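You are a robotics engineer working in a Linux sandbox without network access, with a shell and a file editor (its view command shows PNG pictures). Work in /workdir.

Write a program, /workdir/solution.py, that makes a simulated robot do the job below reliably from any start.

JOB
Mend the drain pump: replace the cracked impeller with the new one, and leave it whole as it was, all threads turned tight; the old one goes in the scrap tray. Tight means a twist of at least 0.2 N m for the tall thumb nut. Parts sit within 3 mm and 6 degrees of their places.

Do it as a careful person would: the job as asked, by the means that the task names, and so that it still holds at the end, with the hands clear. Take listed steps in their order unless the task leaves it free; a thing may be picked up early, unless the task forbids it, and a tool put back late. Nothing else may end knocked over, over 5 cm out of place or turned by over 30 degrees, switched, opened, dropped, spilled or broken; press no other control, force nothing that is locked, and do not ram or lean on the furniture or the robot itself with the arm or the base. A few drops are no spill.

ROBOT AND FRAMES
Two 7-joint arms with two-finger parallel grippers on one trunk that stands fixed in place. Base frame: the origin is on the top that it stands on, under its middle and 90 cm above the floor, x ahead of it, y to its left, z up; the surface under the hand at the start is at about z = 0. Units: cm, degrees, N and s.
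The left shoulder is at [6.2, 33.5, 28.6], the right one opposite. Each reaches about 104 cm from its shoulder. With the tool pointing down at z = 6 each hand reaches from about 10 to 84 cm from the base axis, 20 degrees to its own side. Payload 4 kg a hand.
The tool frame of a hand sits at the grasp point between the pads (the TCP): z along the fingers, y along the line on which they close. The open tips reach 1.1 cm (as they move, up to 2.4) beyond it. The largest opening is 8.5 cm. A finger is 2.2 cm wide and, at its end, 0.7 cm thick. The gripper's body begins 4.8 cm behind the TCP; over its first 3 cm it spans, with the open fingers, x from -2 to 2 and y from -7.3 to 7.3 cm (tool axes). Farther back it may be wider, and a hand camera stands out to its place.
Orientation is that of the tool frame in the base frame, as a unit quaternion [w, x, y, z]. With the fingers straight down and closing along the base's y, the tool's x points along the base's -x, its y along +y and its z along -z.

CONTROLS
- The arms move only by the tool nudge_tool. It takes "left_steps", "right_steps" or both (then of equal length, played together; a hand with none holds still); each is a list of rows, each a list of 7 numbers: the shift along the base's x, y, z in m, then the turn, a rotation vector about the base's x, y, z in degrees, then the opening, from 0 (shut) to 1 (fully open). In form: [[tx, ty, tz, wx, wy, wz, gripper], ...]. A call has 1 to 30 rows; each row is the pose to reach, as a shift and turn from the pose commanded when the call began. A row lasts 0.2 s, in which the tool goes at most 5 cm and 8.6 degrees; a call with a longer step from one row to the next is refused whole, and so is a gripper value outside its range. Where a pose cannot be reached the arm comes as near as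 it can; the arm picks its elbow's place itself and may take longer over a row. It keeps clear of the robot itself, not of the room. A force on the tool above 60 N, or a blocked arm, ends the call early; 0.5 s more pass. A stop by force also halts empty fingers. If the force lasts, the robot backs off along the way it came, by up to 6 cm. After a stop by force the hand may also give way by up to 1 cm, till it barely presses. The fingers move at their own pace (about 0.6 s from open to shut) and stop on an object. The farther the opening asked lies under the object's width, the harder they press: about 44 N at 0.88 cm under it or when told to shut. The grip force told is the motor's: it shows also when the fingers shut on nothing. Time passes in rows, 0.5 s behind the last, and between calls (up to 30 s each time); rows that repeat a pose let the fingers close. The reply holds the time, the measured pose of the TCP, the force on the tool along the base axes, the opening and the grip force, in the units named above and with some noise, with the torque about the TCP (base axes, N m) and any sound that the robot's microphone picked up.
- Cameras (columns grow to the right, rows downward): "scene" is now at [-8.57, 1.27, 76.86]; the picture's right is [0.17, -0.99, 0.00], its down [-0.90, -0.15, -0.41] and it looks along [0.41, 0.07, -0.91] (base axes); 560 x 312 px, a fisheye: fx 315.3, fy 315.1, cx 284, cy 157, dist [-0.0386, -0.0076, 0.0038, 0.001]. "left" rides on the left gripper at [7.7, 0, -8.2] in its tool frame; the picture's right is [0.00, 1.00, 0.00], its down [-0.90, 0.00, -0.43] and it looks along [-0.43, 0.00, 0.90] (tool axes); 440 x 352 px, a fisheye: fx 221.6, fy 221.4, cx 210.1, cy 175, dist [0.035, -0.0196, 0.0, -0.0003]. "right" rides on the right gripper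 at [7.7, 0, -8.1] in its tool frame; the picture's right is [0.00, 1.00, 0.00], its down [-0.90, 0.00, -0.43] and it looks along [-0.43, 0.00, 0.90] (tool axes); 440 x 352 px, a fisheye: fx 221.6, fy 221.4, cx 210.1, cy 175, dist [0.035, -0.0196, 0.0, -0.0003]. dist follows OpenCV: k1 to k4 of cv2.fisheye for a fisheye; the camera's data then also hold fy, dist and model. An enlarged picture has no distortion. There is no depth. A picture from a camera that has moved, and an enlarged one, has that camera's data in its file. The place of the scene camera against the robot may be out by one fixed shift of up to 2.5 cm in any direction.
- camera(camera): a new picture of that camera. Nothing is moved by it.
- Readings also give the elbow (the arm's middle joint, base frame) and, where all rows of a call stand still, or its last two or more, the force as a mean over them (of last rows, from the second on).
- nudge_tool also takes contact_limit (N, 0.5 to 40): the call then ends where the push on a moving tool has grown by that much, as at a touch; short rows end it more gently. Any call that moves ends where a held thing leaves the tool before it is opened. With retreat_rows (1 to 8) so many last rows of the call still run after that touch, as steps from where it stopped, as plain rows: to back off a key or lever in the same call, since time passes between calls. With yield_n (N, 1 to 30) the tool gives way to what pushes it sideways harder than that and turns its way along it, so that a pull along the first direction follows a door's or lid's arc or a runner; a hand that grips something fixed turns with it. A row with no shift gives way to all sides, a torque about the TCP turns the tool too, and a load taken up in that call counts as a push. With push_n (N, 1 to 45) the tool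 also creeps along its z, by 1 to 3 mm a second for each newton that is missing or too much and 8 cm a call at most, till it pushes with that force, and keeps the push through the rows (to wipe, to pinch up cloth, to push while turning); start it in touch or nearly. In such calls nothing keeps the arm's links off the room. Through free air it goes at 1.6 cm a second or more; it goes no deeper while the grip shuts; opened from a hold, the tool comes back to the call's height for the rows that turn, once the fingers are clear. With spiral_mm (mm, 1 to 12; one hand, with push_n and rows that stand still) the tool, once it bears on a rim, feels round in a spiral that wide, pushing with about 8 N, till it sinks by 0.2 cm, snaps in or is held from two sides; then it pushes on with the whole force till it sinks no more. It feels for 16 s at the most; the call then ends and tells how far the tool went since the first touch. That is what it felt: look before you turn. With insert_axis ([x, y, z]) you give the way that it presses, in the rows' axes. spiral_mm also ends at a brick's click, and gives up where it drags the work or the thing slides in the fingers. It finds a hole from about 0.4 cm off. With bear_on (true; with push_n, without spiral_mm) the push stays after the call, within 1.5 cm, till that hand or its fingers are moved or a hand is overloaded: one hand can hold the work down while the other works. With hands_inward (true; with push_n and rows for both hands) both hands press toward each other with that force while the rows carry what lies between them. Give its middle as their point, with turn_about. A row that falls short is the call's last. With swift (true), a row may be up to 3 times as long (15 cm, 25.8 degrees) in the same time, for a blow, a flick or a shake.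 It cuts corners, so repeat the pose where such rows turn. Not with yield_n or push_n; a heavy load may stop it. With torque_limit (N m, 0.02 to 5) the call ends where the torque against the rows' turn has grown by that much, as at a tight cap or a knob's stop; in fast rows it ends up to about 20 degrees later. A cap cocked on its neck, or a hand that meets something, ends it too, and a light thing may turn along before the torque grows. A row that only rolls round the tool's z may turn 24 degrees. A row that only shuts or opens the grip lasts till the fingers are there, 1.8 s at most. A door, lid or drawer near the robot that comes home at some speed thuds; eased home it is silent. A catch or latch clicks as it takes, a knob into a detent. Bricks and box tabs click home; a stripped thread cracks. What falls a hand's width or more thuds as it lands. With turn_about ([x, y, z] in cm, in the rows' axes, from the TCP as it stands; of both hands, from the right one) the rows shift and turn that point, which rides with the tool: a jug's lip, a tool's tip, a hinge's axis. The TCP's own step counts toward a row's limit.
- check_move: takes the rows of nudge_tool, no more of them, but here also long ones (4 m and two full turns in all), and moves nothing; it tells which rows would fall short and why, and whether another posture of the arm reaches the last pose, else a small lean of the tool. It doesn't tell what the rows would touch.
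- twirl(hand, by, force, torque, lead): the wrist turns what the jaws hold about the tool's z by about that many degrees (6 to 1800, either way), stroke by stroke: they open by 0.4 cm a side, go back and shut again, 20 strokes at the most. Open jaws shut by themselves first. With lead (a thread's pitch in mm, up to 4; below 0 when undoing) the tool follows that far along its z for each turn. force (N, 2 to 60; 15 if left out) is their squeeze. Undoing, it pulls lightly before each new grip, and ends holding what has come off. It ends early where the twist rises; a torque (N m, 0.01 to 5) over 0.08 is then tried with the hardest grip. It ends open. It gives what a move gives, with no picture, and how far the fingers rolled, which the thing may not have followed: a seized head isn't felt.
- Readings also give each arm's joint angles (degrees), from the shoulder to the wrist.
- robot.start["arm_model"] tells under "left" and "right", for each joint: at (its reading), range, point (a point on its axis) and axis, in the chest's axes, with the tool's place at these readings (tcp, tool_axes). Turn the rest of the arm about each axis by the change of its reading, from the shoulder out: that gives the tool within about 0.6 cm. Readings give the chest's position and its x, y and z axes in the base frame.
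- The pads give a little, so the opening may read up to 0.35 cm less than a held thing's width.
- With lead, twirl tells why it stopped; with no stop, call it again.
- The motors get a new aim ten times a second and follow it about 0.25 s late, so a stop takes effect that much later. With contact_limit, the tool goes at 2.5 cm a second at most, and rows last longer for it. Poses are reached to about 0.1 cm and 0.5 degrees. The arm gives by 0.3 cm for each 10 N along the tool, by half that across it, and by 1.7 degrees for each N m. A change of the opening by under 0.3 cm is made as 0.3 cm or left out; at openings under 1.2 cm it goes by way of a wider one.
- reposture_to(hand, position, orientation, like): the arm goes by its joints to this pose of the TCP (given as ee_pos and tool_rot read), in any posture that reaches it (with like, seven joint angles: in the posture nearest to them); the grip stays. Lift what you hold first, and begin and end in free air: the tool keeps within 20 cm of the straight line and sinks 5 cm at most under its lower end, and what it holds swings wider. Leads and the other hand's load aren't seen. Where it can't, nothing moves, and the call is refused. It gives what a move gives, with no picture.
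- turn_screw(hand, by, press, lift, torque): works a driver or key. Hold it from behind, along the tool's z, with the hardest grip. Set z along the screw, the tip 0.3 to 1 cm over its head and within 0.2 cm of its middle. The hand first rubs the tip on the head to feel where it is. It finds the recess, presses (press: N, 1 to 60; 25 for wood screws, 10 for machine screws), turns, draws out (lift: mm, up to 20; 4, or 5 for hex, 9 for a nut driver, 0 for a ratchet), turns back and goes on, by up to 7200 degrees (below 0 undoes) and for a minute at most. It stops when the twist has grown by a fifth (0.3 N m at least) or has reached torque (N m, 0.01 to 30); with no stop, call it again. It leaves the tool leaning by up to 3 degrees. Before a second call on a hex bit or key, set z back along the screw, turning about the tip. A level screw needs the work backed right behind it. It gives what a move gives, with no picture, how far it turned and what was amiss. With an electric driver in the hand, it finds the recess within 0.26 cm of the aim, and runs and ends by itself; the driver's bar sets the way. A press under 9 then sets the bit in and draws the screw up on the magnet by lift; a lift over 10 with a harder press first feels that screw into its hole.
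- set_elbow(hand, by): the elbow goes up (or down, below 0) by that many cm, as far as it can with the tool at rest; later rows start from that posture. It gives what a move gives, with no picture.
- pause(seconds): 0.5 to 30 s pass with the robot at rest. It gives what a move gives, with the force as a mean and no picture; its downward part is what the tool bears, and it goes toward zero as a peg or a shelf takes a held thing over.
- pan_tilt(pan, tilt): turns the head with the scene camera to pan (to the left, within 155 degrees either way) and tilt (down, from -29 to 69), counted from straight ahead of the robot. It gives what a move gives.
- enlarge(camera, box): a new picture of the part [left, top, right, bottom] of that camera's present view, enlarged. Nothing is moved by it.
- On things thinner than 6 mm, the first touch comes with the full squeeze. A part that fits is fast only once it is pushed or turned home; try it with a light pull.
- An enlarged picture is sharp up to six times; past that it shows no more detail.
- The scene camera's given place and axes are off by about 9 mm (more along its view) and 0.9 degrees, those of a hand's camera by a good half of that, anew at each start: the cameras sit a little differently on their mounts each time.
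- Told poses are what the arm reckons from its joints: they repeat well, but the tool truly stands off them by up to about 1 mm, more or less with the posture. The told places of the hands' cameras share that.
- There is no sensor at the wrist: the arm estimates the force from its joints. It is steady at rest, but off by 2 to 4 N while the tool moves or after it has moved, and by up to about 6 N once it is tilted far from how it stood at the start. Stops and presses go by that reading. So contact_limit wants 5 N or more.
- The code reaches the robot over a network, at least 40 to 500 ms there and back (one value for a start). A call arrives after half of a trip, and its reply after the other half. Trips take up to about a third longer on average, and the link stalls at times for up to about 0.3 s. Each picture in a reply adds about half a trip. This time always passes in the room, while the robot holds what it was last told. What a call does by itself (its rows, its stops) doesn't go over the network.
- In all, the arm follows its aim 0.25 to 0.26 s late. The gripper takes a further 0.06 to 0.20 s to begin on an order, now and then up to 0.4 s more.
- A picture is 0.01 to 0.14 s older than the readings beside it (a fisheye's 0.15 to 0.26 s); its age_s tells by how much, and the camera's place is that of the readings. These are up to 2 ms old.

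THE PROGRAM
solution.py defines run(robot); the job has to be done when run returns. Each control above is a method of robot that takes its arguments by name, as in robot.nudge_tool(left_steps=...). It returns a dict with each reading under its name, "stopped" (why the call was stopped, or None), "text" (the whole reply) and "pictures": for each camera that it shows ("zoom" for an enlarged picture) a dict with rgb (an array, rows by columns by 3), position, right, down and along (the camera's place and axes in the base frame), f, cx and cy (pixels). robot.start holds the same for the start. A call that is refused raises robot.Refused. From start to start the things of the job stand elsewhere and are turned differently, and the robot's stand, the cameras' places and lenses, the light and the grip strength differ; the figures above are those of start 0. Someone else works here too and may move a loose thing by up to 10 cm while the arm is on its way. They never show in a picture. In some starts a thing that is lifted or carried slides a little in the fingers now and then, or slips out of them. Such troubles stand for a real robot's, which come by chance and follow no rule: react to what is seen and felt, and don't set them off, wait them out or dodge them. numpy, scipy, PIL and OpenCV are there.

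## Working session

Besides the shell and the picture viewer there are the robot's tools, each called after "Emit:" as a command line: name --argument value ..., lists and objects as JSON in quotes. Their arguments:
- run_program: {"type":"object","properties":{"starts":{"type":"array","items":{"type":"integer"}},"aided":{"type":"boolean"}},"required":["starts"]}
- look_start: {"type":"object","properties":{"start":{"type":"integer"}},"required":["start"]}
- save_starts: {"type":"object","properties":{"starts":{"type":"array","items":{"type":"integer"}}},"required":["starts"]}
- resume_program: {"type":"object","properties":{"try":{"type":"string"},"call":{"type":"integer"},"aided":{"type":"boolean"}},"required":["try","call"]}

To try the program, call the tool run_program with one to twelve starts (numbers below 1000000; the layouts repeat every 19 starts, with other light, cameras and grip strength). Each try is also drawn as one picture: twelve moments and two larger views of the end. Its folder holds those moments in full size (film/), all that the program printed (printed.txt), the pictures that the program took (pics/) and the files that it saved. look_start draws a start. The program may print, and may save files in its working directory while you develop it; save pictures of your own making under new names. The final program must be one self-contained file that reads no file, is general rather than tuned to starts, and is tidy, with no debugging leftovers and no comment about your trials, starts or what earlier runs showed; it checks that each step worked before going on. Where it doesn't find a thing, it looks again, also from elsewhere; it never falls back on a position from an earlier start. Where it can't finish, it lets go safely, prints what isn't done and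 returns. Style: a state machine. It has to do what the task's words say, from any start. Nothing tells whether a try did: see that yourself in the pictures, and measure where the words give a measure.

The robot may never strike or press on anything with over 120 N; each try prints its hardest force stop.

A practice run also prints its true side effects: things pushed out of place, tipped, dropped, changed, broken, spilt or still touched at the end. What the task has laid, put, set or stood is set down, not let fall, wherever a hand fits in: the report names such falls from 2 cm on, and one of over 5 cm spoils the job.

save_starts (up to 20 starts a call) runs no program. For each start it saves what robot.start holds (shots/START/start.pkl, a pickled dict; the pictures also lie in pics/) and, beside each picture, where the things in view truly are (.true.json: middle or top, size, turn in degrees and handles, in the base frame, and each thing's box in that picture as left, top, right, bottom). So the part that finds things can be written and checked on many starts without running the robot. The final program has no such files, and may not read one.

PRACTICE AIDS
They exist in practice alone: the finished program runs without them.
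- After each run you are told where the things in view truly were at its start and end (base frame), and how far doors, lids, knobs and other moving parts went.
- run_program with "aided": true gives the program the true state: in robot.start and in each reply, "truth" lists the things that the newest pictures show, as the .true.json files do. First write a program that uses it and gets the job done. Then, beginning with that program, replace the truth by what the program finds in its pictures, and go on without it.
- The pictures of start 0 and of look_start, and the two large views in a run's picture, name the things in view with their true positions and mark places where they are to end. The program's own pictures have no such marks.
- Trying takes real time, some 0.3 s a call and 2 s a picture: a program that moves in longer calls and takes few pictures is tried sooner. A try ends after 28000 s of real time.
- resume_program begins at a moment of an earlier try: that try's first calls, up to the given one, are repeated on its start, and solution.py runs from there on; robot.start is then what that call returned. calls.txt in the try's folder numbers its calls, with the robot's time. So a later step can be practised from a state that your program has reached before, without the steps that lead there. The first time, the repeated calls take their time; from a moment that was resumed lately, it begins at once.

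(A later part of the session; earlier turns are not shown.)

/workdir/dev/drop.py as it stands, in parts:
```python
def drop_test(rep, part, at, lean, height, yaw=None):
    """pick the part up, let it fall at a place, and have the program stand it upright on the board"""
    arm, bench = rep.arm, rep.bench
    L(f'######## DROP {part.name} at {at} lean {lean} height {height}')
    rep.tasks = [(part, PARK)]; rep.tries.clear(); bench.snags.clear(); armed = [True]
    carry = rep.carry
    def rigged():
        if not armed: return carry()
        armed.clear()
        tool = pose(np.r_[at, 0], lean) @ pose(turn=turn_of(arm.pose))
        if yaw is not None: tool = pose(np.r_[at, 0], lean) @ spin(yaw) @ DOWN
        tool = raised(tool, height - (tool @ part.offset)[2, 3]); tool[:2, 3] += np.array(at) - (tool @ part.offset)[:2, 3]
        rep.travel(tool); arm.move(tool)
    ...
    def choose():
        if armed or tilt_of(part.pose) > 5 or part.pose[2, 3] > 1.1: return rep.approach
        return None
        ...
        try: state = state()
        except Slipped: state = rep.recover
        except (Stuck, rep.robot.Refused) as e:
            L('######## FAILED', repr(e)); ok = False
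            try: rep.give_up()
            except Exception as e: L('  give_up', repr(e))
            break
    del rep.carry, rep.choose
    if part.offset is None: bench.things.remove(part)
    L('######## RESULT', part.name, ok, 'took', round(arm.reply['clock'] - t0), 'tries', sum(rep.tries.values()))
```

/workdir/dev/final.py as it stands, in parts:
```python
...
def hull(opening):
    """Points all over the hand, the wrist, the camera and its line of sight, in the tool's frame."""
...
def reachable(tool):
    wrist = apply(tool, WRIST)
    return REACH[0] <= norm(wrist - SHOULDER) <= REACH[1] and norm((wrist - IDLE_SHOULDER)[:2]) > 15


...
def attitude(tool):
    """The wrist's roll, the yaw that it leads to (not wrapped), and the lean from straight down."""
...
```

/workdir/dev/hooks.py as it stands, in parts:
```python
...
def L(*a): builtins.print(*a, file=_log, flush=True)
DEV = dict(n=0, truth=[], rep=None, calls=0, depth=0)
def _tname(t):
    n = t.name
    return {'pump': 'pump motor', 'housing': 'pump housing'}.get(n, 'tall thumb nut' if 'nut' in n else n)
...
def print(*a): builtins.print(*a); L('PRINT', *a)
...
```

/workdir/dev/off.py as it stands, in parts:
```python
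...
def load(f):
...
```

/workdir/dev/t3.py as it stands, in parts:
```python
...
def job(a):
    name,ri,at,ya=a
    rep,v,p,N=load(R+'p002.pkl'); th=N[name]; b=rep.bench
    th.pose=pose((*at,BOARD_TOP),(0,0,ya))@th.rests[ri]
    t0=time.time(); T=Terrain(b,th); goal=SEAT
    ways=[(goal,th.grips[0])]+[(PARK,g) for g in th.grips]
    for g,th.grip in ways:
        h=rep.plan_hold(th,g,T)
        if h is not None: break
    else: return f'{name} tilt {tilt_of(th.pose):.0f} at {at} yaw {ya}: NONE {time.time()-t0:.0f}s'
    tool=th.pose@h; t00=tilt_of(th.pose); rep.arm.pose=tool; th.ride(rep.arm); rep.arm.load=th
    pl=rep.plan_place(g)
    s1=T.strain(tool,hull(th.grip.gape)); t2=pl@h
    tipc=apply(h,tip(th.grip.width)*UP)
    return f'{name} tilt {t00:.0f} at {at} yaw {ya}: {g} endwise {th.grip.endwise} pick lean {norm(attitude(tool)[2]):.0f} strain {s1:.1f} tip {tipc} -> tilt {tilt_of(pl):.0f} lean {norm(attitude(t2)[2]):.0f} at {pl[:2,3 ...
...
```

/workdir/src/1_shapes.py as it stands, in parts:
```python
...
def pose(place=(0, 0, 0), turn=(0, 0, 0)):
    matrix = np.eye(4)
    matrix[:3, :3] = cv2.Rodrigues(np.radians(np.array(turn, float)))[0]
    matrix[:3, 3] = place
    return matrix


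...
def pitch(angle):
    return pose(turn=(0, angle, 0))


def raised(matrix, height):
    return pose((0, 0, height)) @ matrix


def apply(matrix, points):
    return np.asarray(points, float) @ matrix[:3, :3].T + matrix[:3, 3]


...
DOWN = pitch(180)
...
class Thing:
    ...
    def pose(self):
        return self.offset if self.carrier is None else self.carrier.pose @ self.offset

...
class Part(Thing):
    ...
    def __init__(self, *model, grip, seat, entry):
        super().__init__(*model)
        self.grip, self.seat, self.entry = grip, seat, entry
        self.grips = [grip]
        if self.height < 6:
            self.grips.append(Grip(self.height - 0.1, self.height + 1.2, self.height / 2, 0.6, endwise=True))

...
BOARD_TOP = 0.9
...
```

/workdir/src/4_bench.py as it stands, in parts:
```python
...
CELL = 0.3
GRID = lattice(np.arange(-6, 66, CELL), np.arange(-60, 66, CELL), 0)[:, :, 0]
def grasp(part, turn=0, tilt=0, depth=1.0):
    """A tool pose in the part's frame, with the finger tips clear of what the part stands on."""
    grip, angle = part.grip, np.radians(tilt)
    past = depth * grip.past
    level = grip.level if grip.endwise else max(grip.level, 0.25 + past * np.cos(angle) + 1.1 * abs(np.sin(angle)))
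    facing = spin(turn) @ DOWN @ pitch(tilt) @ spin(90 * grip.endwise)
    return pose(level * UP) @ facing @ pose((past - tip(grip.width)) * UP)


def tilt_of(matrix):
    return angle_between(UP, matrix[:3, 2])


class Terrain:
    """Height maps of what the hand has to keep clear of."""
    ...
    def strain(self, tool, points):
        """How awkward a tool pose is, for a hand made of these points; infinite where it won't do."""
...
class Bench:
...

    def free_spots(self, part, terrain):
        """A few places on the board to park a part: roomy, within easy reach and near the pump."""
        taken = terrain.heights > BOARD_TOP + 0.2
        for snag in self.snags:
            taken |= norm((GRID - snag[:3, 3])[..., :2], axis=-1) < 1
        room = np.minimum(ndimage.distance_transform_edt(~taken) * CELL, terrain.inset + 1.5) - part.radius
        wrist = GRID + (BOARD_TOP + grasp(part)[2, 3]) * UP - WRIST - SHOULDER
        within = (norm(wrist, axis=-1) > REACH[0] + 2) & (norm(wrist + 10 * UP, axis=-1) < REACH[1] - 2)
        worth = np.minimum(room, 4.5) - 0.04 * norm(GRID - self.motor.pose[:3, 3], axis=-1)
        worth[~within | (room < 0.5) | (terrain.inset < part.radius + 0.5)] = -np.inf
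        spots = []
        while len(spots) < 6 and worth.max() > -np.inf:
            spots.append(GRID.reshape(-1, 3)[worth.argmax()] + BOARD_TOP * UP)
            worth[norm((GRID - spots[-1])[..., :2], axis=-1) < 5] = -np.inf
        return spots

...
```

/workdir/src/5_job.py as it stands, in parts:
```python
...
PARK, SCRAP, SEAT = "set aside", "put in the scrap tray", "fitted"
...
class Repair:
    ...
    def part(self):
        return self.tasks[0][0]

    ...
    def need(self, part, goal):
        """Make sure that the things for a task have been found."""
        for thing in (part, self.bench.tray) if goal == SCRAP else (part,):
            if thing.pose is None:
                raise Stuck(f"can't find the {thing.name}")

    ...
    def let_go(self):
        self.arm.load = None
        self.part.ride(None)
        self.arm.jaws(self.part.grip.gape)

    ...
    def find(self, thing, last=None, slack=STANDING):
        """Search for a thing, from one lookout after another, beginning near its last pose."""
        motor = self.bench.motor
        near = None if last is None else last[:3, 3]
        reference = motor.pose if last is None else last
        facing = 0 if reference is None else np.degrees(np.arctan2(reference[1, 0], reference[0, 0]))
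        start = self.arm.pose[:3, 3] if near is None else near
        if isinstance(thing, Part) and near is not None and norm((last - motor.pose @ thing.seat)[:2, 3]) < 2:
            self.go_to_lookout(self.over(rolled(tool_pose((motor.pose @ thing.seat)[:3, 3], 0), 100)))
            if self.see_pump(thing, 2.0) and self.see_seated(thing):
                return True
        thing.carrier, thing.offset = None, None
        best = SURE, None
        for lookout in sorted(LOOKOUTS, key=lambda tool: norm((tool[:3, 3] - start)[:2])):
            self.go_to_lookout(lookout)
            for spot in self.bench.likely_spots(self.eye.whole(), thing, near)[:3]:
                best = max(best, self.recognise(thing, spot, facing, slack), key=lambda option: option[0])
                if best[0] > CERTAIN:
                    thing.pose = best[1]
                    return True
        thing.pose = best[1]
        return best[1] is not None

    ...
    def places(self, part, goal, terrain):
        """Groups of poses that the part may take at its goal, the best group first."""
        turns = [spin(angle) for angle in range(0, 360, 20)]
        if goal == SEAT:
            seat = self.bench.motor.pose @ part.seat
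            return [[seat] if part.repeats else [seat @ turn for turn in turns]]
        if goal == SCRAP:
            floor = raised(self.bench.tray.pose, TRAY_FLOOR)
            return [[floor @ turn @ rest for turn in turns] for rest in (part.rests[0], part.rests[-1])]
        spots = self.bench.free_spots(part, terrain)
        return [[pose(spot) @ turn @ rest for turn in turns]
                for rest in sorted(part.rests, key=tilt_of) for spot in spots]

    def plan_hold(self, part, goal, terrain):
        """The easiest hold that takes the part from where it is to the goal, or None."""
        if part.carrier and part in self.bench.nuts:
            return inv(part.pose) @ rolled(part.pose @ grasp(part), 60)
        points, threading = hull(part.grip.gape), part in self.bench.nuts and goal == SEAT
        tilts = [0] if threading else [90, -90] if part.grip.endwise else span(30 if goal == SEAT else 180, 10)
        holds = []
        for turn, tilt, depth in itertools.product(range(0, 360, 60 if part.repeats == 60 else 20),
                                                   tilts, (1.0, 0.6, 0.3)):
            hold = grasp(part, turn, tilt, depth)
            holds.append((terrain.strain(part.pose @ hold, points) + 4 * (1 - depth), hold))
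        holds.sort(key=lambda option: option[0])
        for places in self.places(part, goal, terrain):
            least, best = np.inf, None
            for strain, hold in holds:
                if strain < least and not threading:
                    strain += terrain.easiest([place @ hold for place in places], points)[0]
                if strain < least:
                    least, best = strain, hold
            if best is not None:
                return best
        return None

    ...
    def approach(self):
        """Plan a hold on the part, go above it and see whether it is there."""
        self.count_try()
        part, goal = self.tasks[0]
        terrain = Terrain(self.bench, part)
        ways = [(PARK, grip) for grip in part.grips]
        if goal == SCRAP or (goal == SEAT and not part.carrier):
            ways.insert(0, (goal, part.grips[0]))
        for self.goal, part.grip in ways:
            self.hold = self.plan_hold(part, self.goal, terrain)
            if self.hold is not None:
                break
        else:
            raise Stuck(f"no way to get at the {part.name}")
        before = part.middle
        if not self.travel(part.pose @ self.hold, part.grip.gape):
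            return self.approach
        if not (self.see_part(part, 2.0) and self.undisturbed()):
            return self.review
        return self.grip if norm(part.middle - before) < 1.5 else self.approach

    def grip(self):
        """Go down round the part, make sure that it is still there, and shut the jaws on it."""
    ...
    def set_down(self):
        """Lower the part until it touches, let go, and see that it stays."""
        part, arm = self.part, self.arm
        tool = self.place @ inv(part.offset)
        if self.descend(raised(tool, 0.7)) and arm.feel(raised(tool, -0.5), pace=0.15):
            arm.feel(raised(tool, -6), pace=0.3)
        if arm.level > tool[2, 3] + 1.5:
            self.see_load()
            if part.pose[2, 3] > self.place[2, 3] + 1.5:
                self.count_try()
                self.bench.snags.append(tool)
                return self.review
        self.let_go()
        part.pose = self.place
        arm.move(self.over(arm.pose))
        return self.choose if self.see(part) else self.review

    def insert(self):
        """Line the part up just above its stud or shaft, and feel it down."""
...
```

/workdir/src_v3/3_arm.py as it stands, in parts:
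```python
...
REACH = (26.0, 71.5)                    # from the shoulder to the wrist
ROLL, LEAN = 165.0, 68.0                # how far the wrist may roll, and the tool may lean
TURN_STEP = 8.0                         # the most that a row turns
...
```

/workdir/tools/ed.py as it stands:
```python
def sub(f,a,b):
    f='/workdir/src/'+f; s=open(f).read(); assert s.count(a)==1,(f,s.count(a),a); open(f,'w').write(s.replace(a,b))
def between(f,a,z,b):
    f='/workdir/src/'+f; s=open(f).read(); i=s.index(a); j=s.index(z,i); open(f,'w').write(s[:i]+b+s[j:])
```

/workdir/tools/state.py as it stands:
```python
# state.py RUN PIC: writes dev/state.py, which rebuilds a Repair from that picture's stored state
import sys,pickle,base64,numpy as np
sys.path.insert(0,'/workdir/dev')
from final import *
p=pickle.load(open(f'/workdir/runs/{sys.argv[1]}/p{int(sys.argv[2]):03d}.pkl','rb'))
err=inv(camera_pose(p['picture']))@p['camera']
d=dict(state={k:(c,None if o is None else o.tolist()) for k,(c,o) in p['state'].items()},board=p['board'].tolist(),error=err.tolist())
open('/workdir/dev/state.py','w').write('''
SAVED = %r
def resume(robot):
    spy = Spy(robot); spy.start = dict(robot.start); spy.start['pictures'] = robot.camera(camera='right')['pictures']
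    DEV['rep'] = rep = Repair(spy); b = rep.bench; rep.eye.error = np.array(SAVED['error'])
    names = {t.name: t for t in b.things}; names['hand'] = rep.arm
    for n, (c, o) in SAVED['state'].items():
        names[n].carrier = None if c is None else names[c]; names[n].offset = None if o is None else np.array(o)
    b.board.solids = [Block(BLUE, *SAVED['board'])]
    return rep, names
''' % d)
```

```bash
cd /workdir; python3 - <<'E'
import sys; sys.path.insert(0,'tools')
from ed import *
B='4_bench.py'; J='5_job.py'
sub('3_arm.py','165.0, 68.0','165.0, 72.0')
sub(B,'''    def free_spots(self, part, terrain):
        """A few places on the board to park a part: roomy, within easy reach and near the pump."""''','''    def free_spots(self, part, terrain, wanted):
        """Places on the board to park a part: with the wanted room, within easy reach and near the pump."""''')
sub(B,'np.minimum(room, 4.5)','np.minimum(room, wanted)')
sub(B,'''        room = np.minimum(ndimage.distance_transform_edt(~taken) * CELL, terrain.inset + 1.5) - part.radius
''','''        room = np.minimum(ndimage.distance_transform_edt(~taken) * CELL, terrain.inset + wanted - 3) - part.radius
''')
sub(B,'len(spots) < 6','len(spots) < 8')
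sub(J,'''        spots = self.bench.free_spots(part, terrain)
''','''        spots = self.bench.free_spots(part, terrain, 4.5 if tilt_of(inv(self.hold) @ DOWN) < 20 else 9.0)
''') if 0 else None
sub(J,'''        spots = self.bench.free_spots(part, terrain)
''','''        spots = self.bench.free_spots(part, terrain, 9.0 if part.tipped else 4.5)
''')
sub('1_shapes.py','''        self.grips = [grip]
''','''        self.tipped = False             # it didn't stand upright when the hand last went for it
        self.grips = [grip]
''')
sub(J,'''        terrain = Terrain(self.bench, part)
        ways =''','''        terrain, part.tipped = Terrain(self.bench, part), tilt_of(part.pose) > 20
        ways =''')
E
tools/mk.sh; cd dev; sed -i "s/T=Terrain(b,th); goal/T=Terrain(b,th); th.tipped=True; goal/; s/(('thumb nut 1',(1,2),((27,-4),(28,2))),('shaft cap',(2,3),((28,-8),)).*):/(('thumb nut 1',(1,2),((26,-3),(28,2),(35,-25))),('shaft cap',(2,3),((20,-10),(35,-25),(37,3)))):/; s/Pool(4)/Pool(2)/" t3.py; timeout 550 python3 t3.py
```

```text
1375 dev/final.py
thumb nut 1 tilt 90 at (26, -3) yaw 0: set aside endwise False pick lean 20 strain 3.7 tip [ 0.65 -0.    3.71] -> tilt 0 lean 70 at [ 36.3 -24.6] strain 11.4 2s
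thumb nut 1 tilt 90 at (26, -3) yaw 90: set aside endwise False pick lean 0 strain 1.4 tip [ 0.34 -0.    3.95] -> tilt 90 lean 0 at [ 36.3 -24.6] strain 0.1 2s
thumb nut 1 tilt 90 at (26, -3) yaw 180: NONE 1s
thumb nut 1 tilt 90 at (26, -3) yaw 270: set aside endwise False pick lean 10 strain 2.3 tip [0.68 0.   4.07] -> tilt 90 lean 10 at [ 36.3 -24.6] strain 1.1 2s
thumb nut 1 tilt 90 at (28, 2) yaw 0: set aside endwise False pick lean 20 strain 3.7 tip [0.32 0.12 3.95] -> tilt 90 lean 20 at [ 36.3 -24.6] strain 2.1 2s
thumb nut 1 tilt 90 at (28, 2) yaw 90: NONE 2s
thumb nut 1 tilt 90 at (28, 2) yaw 180: set aside endwise True pick lean 0 strain 3.3 tip [0.6 0.  2.3] -> tilt 90 lean 0 at [ 36.3 -24.6] strain 0.1 2s
thumb nut 1 tilt 90 at (28, 2) yaw 270: set aside endwise False pick lean 30 strain 3.2 tip [0.6 0.  3.6] -> tilt 0 lean 60 at [ 36.3 -24.6] strain 10.4 2s
thumb nut 1 tilt 90 at (35, -25) yaw 0: set aside endwise False pick lean 40 strain 8.5 tip [ 0.53 -0.    3.51] -> tilt 0 lean 50 at [ 36.3 -24.6] strain 6.2 2s
thumb nut 1 tilt 90 at (35, -25) yaw 90: set aside endwise False pick lean 40 strain 6.8 tip [0.26 0.   3.73] -> tilt 0 lean 50 at [ 36.3 -24.6] strain 5.1 2s
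thumb nut 1 tilt 90 at (35, -25) yaw 180: set aside endwise False pick lean 0 strain 0.6 tip [1.15 0.   3.95] -> tilt 90 lean 0 at [ 36.3 -24.6] strain 0.1 2s
thumb nut 1 tilt 90 at (35, -25) yaw 270: set aside endwise False pick lean 30 strain 3.2 tip [0.6 0.  3.6] -> tilt 0 lean 60 at [ 36.3 -24.6] strain 10.4 1s
thumb nut 1 tilt 180 at (26, -3) yaw 0: set aside endwise False pick lean 0 strain 0.1 tip [0.   0.   4.29] -> tilt 180 lean 0 at [ 36.3 -24.6] strain 0.1 6s
thumb nut 1 tilt 180 at (28, 2) yaw 0: NONE 2s
thumb nut 1 tilt 180 at (35, -25) yaw 0: set aside endwise False pick lean 0 strain 0.1 tip [0.   0.   4.29] -> tilt 180 lean 0 at [ 36.3 -24.6] strain 0.1 7s
shaft cap tilt 90 at (20, -10) yaw 0: set aside endwise False pick lean 10 strain 1.7 tip [ 0.59 -0.    1.33] -> tilt 20 lean 60 at [ 36.9 -24. ] strain 8.2 2s
shaft cap tilt 90 at (20, -10) yaw 90: set aside endwise False pick lean 10 strain 1.4 tip [ 0.59 -0.    1.33] -> tilt 20 lean 60 at [ 36.9 -24. ] strain 8.2 2s
shaft cap tilt 90 at (20, -10) yaw 180: set aside endwise False pick lean 0 strain 0.3 tip [ 0.6  -0.    1.35] -> tilt 20 lean 70 at [ 36.9 -24. ] strain 11.3 2s
shaft cap tilt 90 at (20, -10) yaw 270: set aside endwise False pick lean 0 strain 2.2 tip [ 0.6  -0.    1.35] -> tilt 20 lean 70 at [ 36.9 -24. ] strain 11.3 2s
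shaft cap tilt 90 at (35, -25) yaw 0: set aside endwise False pick lean 20 strain 6.6 tip [ 0.34 -0.    1.28] -> tilt 0 lean 70 at [ 36.9 -24. ] strain 11.4 2s
shaft cap tilt 90 at (35, -25) yaw 90: set aside endwise False pick lean 10 strain 1.2 tip [ 0.59 -0.    1.33] -> tilt 20 lean 60 at [ 36.9 -24. ] strain 8.2 4s
shaft cap tilt 90 at (35, -25) yaw 180: set aside endwise False pick lean 0 strain 1.9 tip [ 0.6  -0.    1.35] -> tilt 20 lean 70 at [ 36.9 -24. ] strain 11.3 3s
shaft cap tilt 90 at (35, -25) yaw 270: set aside endwise False pick lean 20 strain 2.9 tip [ 0.34 -0.    1.28] -> tilt 0 lean 70 at [ 36.9 -24. ] strain 11.4 2s
shaft cap tilt 90 at (37, 3) yaw 0: set aside endwise False pick lean 20 strain 6.7 tip [ 0.34 -0.    1.28] -> tilt 0 lean 70 at [ 36.9 -24. ] strain 11.4 2s
shaft cap tilt 90 at (37, 3) yaw 90: set aside endwise False pick lean 0 strain 1.3 tip [ 0.6  -0.    1.35] -> tilt 20 lean 70 at [ 36.9 -24. ] strain 11.3 2s
shaft cap tilt 90 at (37, 3) yaw 180: set aside endwise False pick lean 0 strain 1.5 tip [ 0.6  -0.    1.35] -> tilt 20 lean 70 at [ 36.9 -24. ] strain 11.3 3s
shaft cap tilt 90 at (37, 3) yaw 270: set aside endwise False pick lean 10 strain 2.7 tip [ 0.59 -0.    1.33] -> tilt 20 lean 60 at [ 36.9 -24. ] strain 8.2 3s
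shaft cap tilt 180 at (20, -10) yaw 0: set aside endwise False pick lean 0 strain 0.1 tip [-0.   -0.    1.45] -> tilt 180 lean 0 at [ 36.9 -24. ] strain 0.1 20s
shaft cap tilt 180 at (35, -25) yaw 0: set aside endwise False pick lean 0 strain 0.1 tip [0.   0.   1.45] -> tilt 180 lean 0 at [ 36.9 -24. ] strain 0.1 23s
shaft cap tilt 180 at (37, 3) yaw 0: set aside endwise False pick lean 0 strain 0.1 tip [0.   0.   1.45] -> tilt 180 lean 0 at [ 36.9 -24. ] strain 0.1 19s
```

```bash
cd /workdir; python3 - <<'E'
import sys; sys.path.insert(0,'tools')
from ed import *
B='4_bench.py'; J='5_job.py'
between(J,'''        spots = self.bench.free_spots(part, terrain''','''    def plan_hold''','''        if not part.tipped:
            return [[pose(spot) @ turn for turn in turns] for spot in self.bench.free_spots(part, terrain, 4.5)]
        stands = [pose(spot) @ turn for spot in self.bench.free_spots(part, terrain, 9.0) for turn in turns[::2]]
        points = hull(part.grip.gape)
        handy = [stand for stand in stands if terrain.strain(raised(stand, 4) @ pitch(40) @ DOWN, points) < 6.5]
        return [stands] + [[raised(stand @ rest, 0.6) for stand in (stands if tilt_of(rest) < 60 else handy)]
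                           for rest in sorted(part.rests[1:], key=tilt_of)]

''')
sub(J,'''        """Groups of poses that the part may take at its goal, the best group first."""''','''        """Groups of poses that the part may take at its goal, the best group first.

        A tipped part is stood upright, or else let go leaning, or else laid where the hand can right it.
        """''')
sub(J,'''        self.let_go()
        part.pose = self.place
''','''        if tilt_of(self.place) > 1:
            return self.recover
        self.let_go()
        part.pose = self.place
''')
between(B,'''    past = depth * grip.past''','''    facing =''','''    past, level = depth * grip.past, grip.level
    clear = 0.25 + past * abs(np.cos(angle)) + 1.1 * abs(np.sin(angle))
    if not grip.endwise:
        level = max(level, clear) if abs(tilt) <= 90 else min(level, part.height - clear)
''')
E
tools/mk.sh; cd dev; cat > t4.py <<'E'
from off import *
rep,v,p,N=load('/workdir/runs/012_start17/p002.pkl'); th=N['thumb nut 1']; b=rep.bench
th.pose=pose((26,-3,BOARD_TOP),(0,0,180))@th.rests[1]; T=Terrain(b,th); print(th.middle)
pts=hull(3.5)
for turn,tilt in ((0,90),(180,-90),(0,-90),(180,90)):
    tool=th.pose@grasp(th,turn,tilt,0.6); q=apply(tool,pts)
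    cells=tuple(np.round((q[:,:2]-GRID[0,0,:2])/CELL).astype(int).clip(0,np.subtract(T.heights.shape,1)).T)
    bad=q[:,2]<T.tight[cells]+0.05
    print(turn,tilt,attitude(tool),reachable(tool),bad.sum(),pts[bad][:3],q[bad][:3])
E
python3 t4.py; timeout 550 python3 t3.py
```

```text
1386 dev/final.py
[23.7  -3.    2.18]
0 90 (np.float64(117.45964256576383), np.float64(0.0), array([-0.  , -0.04,  0.  ])) True 724 [[ 7.7   0.   -8.1 ]
 [ 7.18  0.   -7.36]
 [ 6.66  0.   -6.63]] [[14.35 -3.   -7.61]
 [14.87 -3.   -6.87]
 [15.39 -3.   -6.14]]
180 -90 (np.float64(-62.54035743423617), np.float64(-180.0), array([-0.02,  0.  ,  0.  ])) True 724 [[ 7.7   0.   -8.1 ]
 [ 7.18  0.   -7.36]
 [ 6.66  0.   -6.63]] [[29.75 -3.   -7.61]
 [29.23 -3.   -6.87]
 [28.71 -3.   -6.14]]
0 -90 (np.float64(-62.54035743423617), np.float64(-180.0), array([ 0.,  0., -0.])) True 21 [[-1.1  -2.1  -1.13]
 [-1.1  -2.1  -0.56]
 [-1.1  -2.1   0.01]] [[20.95 -0.9   5.  ]
 [20.95 -0.9   4.43]
 [20.95 -0.9   3.86]]
180 90 (np.float64(117.45964256576383), np.float64(0.0), array([ 0., -0.,  0.])) True 24 [[ 3.04  0.   -1.47]
 [ 2.52  0.   -0.74]
 [ 2.    0.    0.  ]] [[19.01 -3.    5.34]
 [19.53 -3.    4.61]
 [20.05 -3.    3.87]]
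thumb nut 1 tilt 90 at (26, -3) yaw 0: set aside endwise False pick lean 20 strain 3.7 tip [ 0.65 -0.    3.71] -> tilt 0 lean 70 at [ 19.8 -10.2] strain 7.5 4s
thumb nut 1 tilt 90 at (26, -3) yaw 90: set aside endwise False pick lean 0 strain 1.4 tip [ 0.34 -0.    3.95] -> tilt 90 lean 0 at [ 36.3 -24.6] strain 0.1 3s
thumb nut 1 tilt 90 at (26, -3) yaw 180: set aside endwise False pick lean 10 strain 2.8 tip [0.68 0.   3.27] -> tilt 90 lean 10 at [ 38.4 -29.4] strain 1.1 3s
thumb nut 1 tilt 90 at (26, -3) yaw 270: set aside endwise False pick lean 10 strain 2.3 tip [0.68 0.   3.27] -> tilt 90 lean 10 at [ 38.4 -29.4] strain 1.1 3s
thumb nut 1 tilt 90 at (28, 2) yaw 0: set aside endwise False pick lean 20 strain 3.7 tip [0.32 0.12 3.95] -> tilt 90 lean 20 at [ 33.3 -28.8] strain 2.1 3s
thumb nut 1 tilt 90 at (28, 2) yaw 90: NONE 2s
thumb nut 1 tilt 90 at (28, 2) yaw 180: set aside endwise True pick lean 0 strain 3.3 tip [0.6 0.  2.3] -> tilt 90 lean 0 at [ 38.4 -29.4] strain 0.3 3s
thumb nut 1 tilt 90 at (28, 2) yaw 270: set aside endwise False pick lean 30 strain 5.5 tip [ 0.6  -0.    3.61] -> tilt 0 lean 60 at [39.6  8.4] strain 6.2 3s
thumb nut 1 tilt 90 at (35, -25) yaw 0: set aside endwise False pick lean 40 strain 8.5 tip [ 0.53 -0.    3.51] -> tilt 0 lean 50 at [27.  -2.1] strain 5.1 3s
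thumb nut 1 tilt 90 at (35, -25) yaw 90: set aside endwise False pick lean 40 strain 5.8 tip [0.53 0.   3.51] -> tilt 0 lean 50 at [ 33.3 -28.8] strain 5.4 4s
thumb nut 1 tilt 90 at (35, -25) yaw 180: set aside endwise False pick lean 0 strain 0.6 tip [1.15 0.   3.95] -> tilt 90 lean 0 at [ 33.3 -28.8] strain 0.1 3s
thumb nut 1 tilt 90 at (35, -25) yaw 270: set aside endwise False pick lean 30 strain 3.2 tip [0.6 0.  3.6] -> tilt 0 lean 60 at [ 19.8 -10.2] strain 10.2 4s
thumb nut 1 tilt 180 at (26, -3) yaw 0: set aside endwise False pick lean 30 strain 4.7 tip [ 0.57 -0.    3.8 ] -> tilt 90 lean 60 at [ 19.8 -10.2] strain 6.3 9s
thumb nut 1 tilt 180 at (28, 2) yaw 0: set aside endwise False pick lean 10 strain 3.6 tip [0.03 0.2  4.16] -> tilt 180 lean 10 at [39.9 16.8] strain 1.1 3s
thumb nut 1 tilt 180 at (35, -25) yaw 0: set aside endwise False pick lean 50 strain 9.5 tip [ 0.88 -0.    3.51] -> tilt 90 lean 40 at [ 36.3 -24.6] strain 4.1 13s
shaft cap tilt 90 at (20, -10) yaw 0: set aside endwise False pick lean 10 strain 1.7 tip [ 0.59 -0.    1.33] -> tilt 20 lean 60 at [40.2  7.2] strain 6.2 5s
shaft cap tilt 90 at (20, -10) yaw 90: set aside endwise False pick lean 10 strain 1.4 tip [ 0.59 -0.    1.33] -> tilt 20 lean 60 at [40.2  7.2] strain 6.2 5s
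shaft cap tilt 90 at (20, -10) yaw 180: set aside endwise False pick lean 0 strain 0.3 tip [ 0.6  -0.    1.35] -> tilt 20 lean 70 at [40.2 16.5] strain 11.1 2s
shaft cap tilt 90 at (20, -10) yaw 270: set aside endwise False pick lean 0 strain 2.2 tip [ 0.6  -0.    1.35] -> tilt 20 lean 70 at [40.2 16.5] strain 11.1 4s
shaft cap tilt 90 at (35, -25) yaw 0: set aside endwise False pick lean 20 strain 6.6 tip [ 0.17 -0.    1.28] -> tilt 0 lean 70 at [ 38.4 -29.4] strain 8.2 2s
shaft cap tilt 90 at (35, -25) yaw 90: set aside endwise False pick lean 10 strain 1.2 tip [ 0.59 -0.    1.33] -> tilt 20 lean 60 at [40.2  7.2] strain 6.2 2s
shaft cap tilt 90 at (35, -25) yaw 180: set aside endwise False pick lean 0 strain 1.9 tip [ 0.6  -0.    1.35] -> tilt 20 lean 70 at [40.2 16.5] strain 11.1 2s
shaft cap tilt 90 at (35, -25) yaw 270: set aside endwise False pick lean 20 strain 2.9 tip [ 0.17 -0.    1.28] -> tilt 0 lean 70 at [ 38.4 -29.4] strain 8.2 2s
shaft cap tilt 90 at (37, 3) yaw 0: set aside endwise False pick lean 20 strain 6.7 tip [ 0.17 -0.    1.28] -> tilt 0 lean 70 at [ 38.4 -29.4] strain 8.2 2s
shaft cap tilt 90 at (37, 3) yaw 90: set aside endwise False pick lean 0 strain 1.3 tip [ 0.6  -0.    1.35] -> tilt 20 lean 70 at [40.2 16.5] strain 11.1 2s
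shaft cap tilt 90 at (37, 3) yaw 180: set aside endwise False pick lean 0 strain 1.5 tip [ 0.6  -0.    1.35] -> tilt 20 lean 70 at [40.2 16.5] strain 11.1 2s
shaft cap tilt 90 at (37, 3) yaw 270: set aside endwise False pick lean 10 strain 2.7 tip [ 0.59 -0.    1.33] -> tilt 20 lean 60 at [40.2  7.2] strain 6.2 3s
shaft cap tilt 180 at (20, -10) yaw 0: set aside endwise False pick lean 40 strain 5.1 tip [0.39 0.   0.54] -> tilt 90 lean 50 at [14.7  7.2] strain 9.2 13s
shaft cap tilt 180 at (35, -25) yaw 0: set aside endwise False pick lean 50 strain 9.5 tip [ 0.46 -0.    0.41] -> tilt 90 lean 40 at [ 36.9 -24. ] strain 4.1 20s
shaft cap tilt 180 at (37, 3) yaw 0: set aside endwise False pick lean 50 strain 9.7 tip [ 0.46 -0.    0.41] -> tilt 90 lean 40 at [ 36.9 -24. ] strain 4.1 16s
```

```bash
cd /workdir; python3 - <<'E'
import sys; sys.path.insert(0,'tools')
from ed import *
B='4_bench.py'; J='5_job.py'
sub(B,'''    def free_spots(self, part, terrain, wanted):
        """Places on the board to park a part: with the wanted room, within easy reach and near the pump."""
''','''    def free_spots(self, part, terrain):
        """A few places on the board to park a part: roomy, within easy reach and near the pump."""
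        wanted, margin = (9.0, 3.0) if part.tipped else (4.5, 0.5)
''')
sub(B,'terrain.inset + wanted - 3)','terrain.inset + 3 * margin)')
sub(B,'(terrain.inset < part.radius + 0.5)','(terrain.inset < part.radius + margin)')
sub(J,'''        if not part.tipped:
            return [[pose(spot) @ turn for turn in turns] for spot in self.bench.free_spots(part, terrain, 4.5)]
        stands = [pose(spot) @ turn for spot in self.bench.free_spots(part, terrain, 9.0) for turn in turns[::2]]
        points = hull(part.grip.gape)
''','''        spots, points = self.bench.free_spots(part, terrain), hull(part.grip.gape)
        if not part.tipped:
            return [[pose(spot) @ turn for turn in turns] for spot in spots]
        stands = [pose(spot) @ turn for spot in spots for turn in turns[::2]]
''')
sub('../dev/drop.py','''        if armed or tilt_of''','''        rep.need(part, PARK)
        if armed or tilt_of''')
sub('../dev/drop.py','''    if part.offset is None: bench.things.remove(part)
''','''    if part.offset is None: bench.things.remove(part)
    rep.robot.camera(camera='right'); L('   TRUTH at end', [(x['centre'], x['yaw'], x['tilt']) for x in DEV['truth'] if x['name'] == _tname(part)])
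''')
sub('../dev/drop.py','''rep.tries.clear();''','''rep.tries.clear(); globals()['TRIES'] = 7;''')
E
cat > dev/x3.py <<'E'

def run(robot):
    rep, N = resume(robot); b = rep.bench; px, py = b.motor.pose[:2, 3]
    for name, at, lean, h in [('thumb nut 1', (30, -5), (30, 0, 0), 6), ('shaft cap', (22, -10), (0, -50, 0), 4), ('new impeller', (33, -24), (0, 55, 0), 9), ('housing', (30, -14), (-55, 0, 0), 9),
        ('thumb nut 2', (px + 3.5, py + 2), (0, 0, 0), 11), ('shaft cap', (px + 1, py), (0, 0, 0), 11), ('new impeller', (px - 1, py + 0.5), (0, 0, 0), 11), ('housing', (px - 1, py + 0.5), (0, 0, 0), 11)]:
        if N[name] in b.things: drop_test(rep, N[name], at, lean, h)
E
tools/mk.sh dev/state.py dev/drop.py dev/x3.py
```

```text
1387 dev/final.py
```

Emit:
resume_program --try "011_start17" --call 178 --aided true

```text
start 17: the program ran to its end; ended at 1578 s after 544 calls; force stops 0; side effects: none; picture: runs/013_start17/film.png
truly, at the start (base frame, cm): pump motor middle [27.0, 11.5, 5.4], turned -91.0 degrees; new impeller middle [24.4, -19.5, 1.8], turned -91.0 degrees; pump housing middle [27.1, 11.5, 10.4], turned -91.0 degrees; shaft cap middle [27.0, 11.5, 9.9], turned -91.0 degrees; tall thumb nut middle [32.4, 11.4, 9.9], turned -91.0 degrees; tall thumb nut middle [24.8, 16.4, 9.9], turned -91.0 degrees; tall thumb nut middle [24.6, 6.6, 9.9], turned -91.0 degrees; cracked impeller middle [27.0, 11.5, 8.2], turned -91.0 degrees; scrap top [22.3, 30.5, 1.3], turned -91.0 degrees; starch trigger middle [40.4, 60.3, 18.1], turned to -0.0 degrees (shut 0.0, open 20.0); stain remover trigger middle [56.5, 59.7, 18.1], turned to -0.0 degrees (shut 0.0, open 20.0); blue project board middle [28.0, 11.4, 0.5], turned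 -91.0 degrees; starch spray bottle middle [43.9, 61.0, 11.6], turned -170.0 degrees; leaflet middle [54.0, -12.8, 13.7], turned -90.0 degrees; iron heat dial middle [57.5, 28.5, 7.9], turned to 0.0 degrees (shut 0.0, open 270.0); iron plug middle [67.8, -5.0, 17.2], turned -90.0 degrees
truly, at the end (base frame, cm): pump motor middle [27.0, 11.5, 5.4], turned -91.0 degrees; new impeller middle [34.0, 28.0, 1.8], turned -150.0 degrees; pump housing middle [26.3, 11.8, 10.4], turned -139.0 degrees; shaft cap middle [38.3, 22.1, 1.7], turned 53.0 degrees; tall thumb nut middle [30.4, -7.6, 2.1], turned 166.0 degrees; tall thumb nut middle [40.1, 16.2, 2.1], turned 61.0 degrees; tall thumb nut middle [20.0, -1.9, 3.2], turned -89.0 degrees; cracked impeller middle [22.5, 30.6, 2.2], turned -51.0 degrees; scrap top [22.3, 30.6, 1.3], turned -91.0 degrees; starch trigger middle [40.4, 60.3, 18.1], turned to -0.0 degrees (shut 0.0, open 20.0); steamer lid middle [50.0, -41.7, 15.5], turned to -0.0 degrees (shut 0.0, open 95.0); starch spray bottle middle [43.9, 61.0, 11.6], turned -170.0 degrees; stain remover trigger middle [56.5, 59.7, 18.1], turned to -0.0 degrees (shut 0.0, open 20.0); garment steamer middle [47.1, -45.4, 11.8], turned -90.0 degrees; steamer switch middle [50.0, -35.7, 5.6], turned to -0.0 degrees (shut 0.0, open 50.0); lint roller middle [22.0, -45.0, 2.6], turned -85.0 degrees
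truly, parts that move: starch trigger turns from 0 (shut) to 20 (open) degrees: -0 at the start, -0 to -0 on the way, -0 at the end; stain remover trigger turns from 0 (shut) to 20 (open) degrees: -0 at the start, -0 to -0 on the way, -0 at the end; iron heat dial turns from 0 (shut) to 270 (open) degrees: 0 at the start, 0 to 0 on the way, 0 at the end; steamer lid turns from 0 (shut) to 95 (open) degrees: -0 at the start, -0 to -0 on the way, -0 at the end; steam button slides from 0 (shut) to 3 (open) mm: -0 at the start, -0 to -0 on the way, -0 at the end; steamer switch turns from 0 (shut) to 50 (open) degrees: -0 at the start, -0 to -0 on the way, -0 at the end
```

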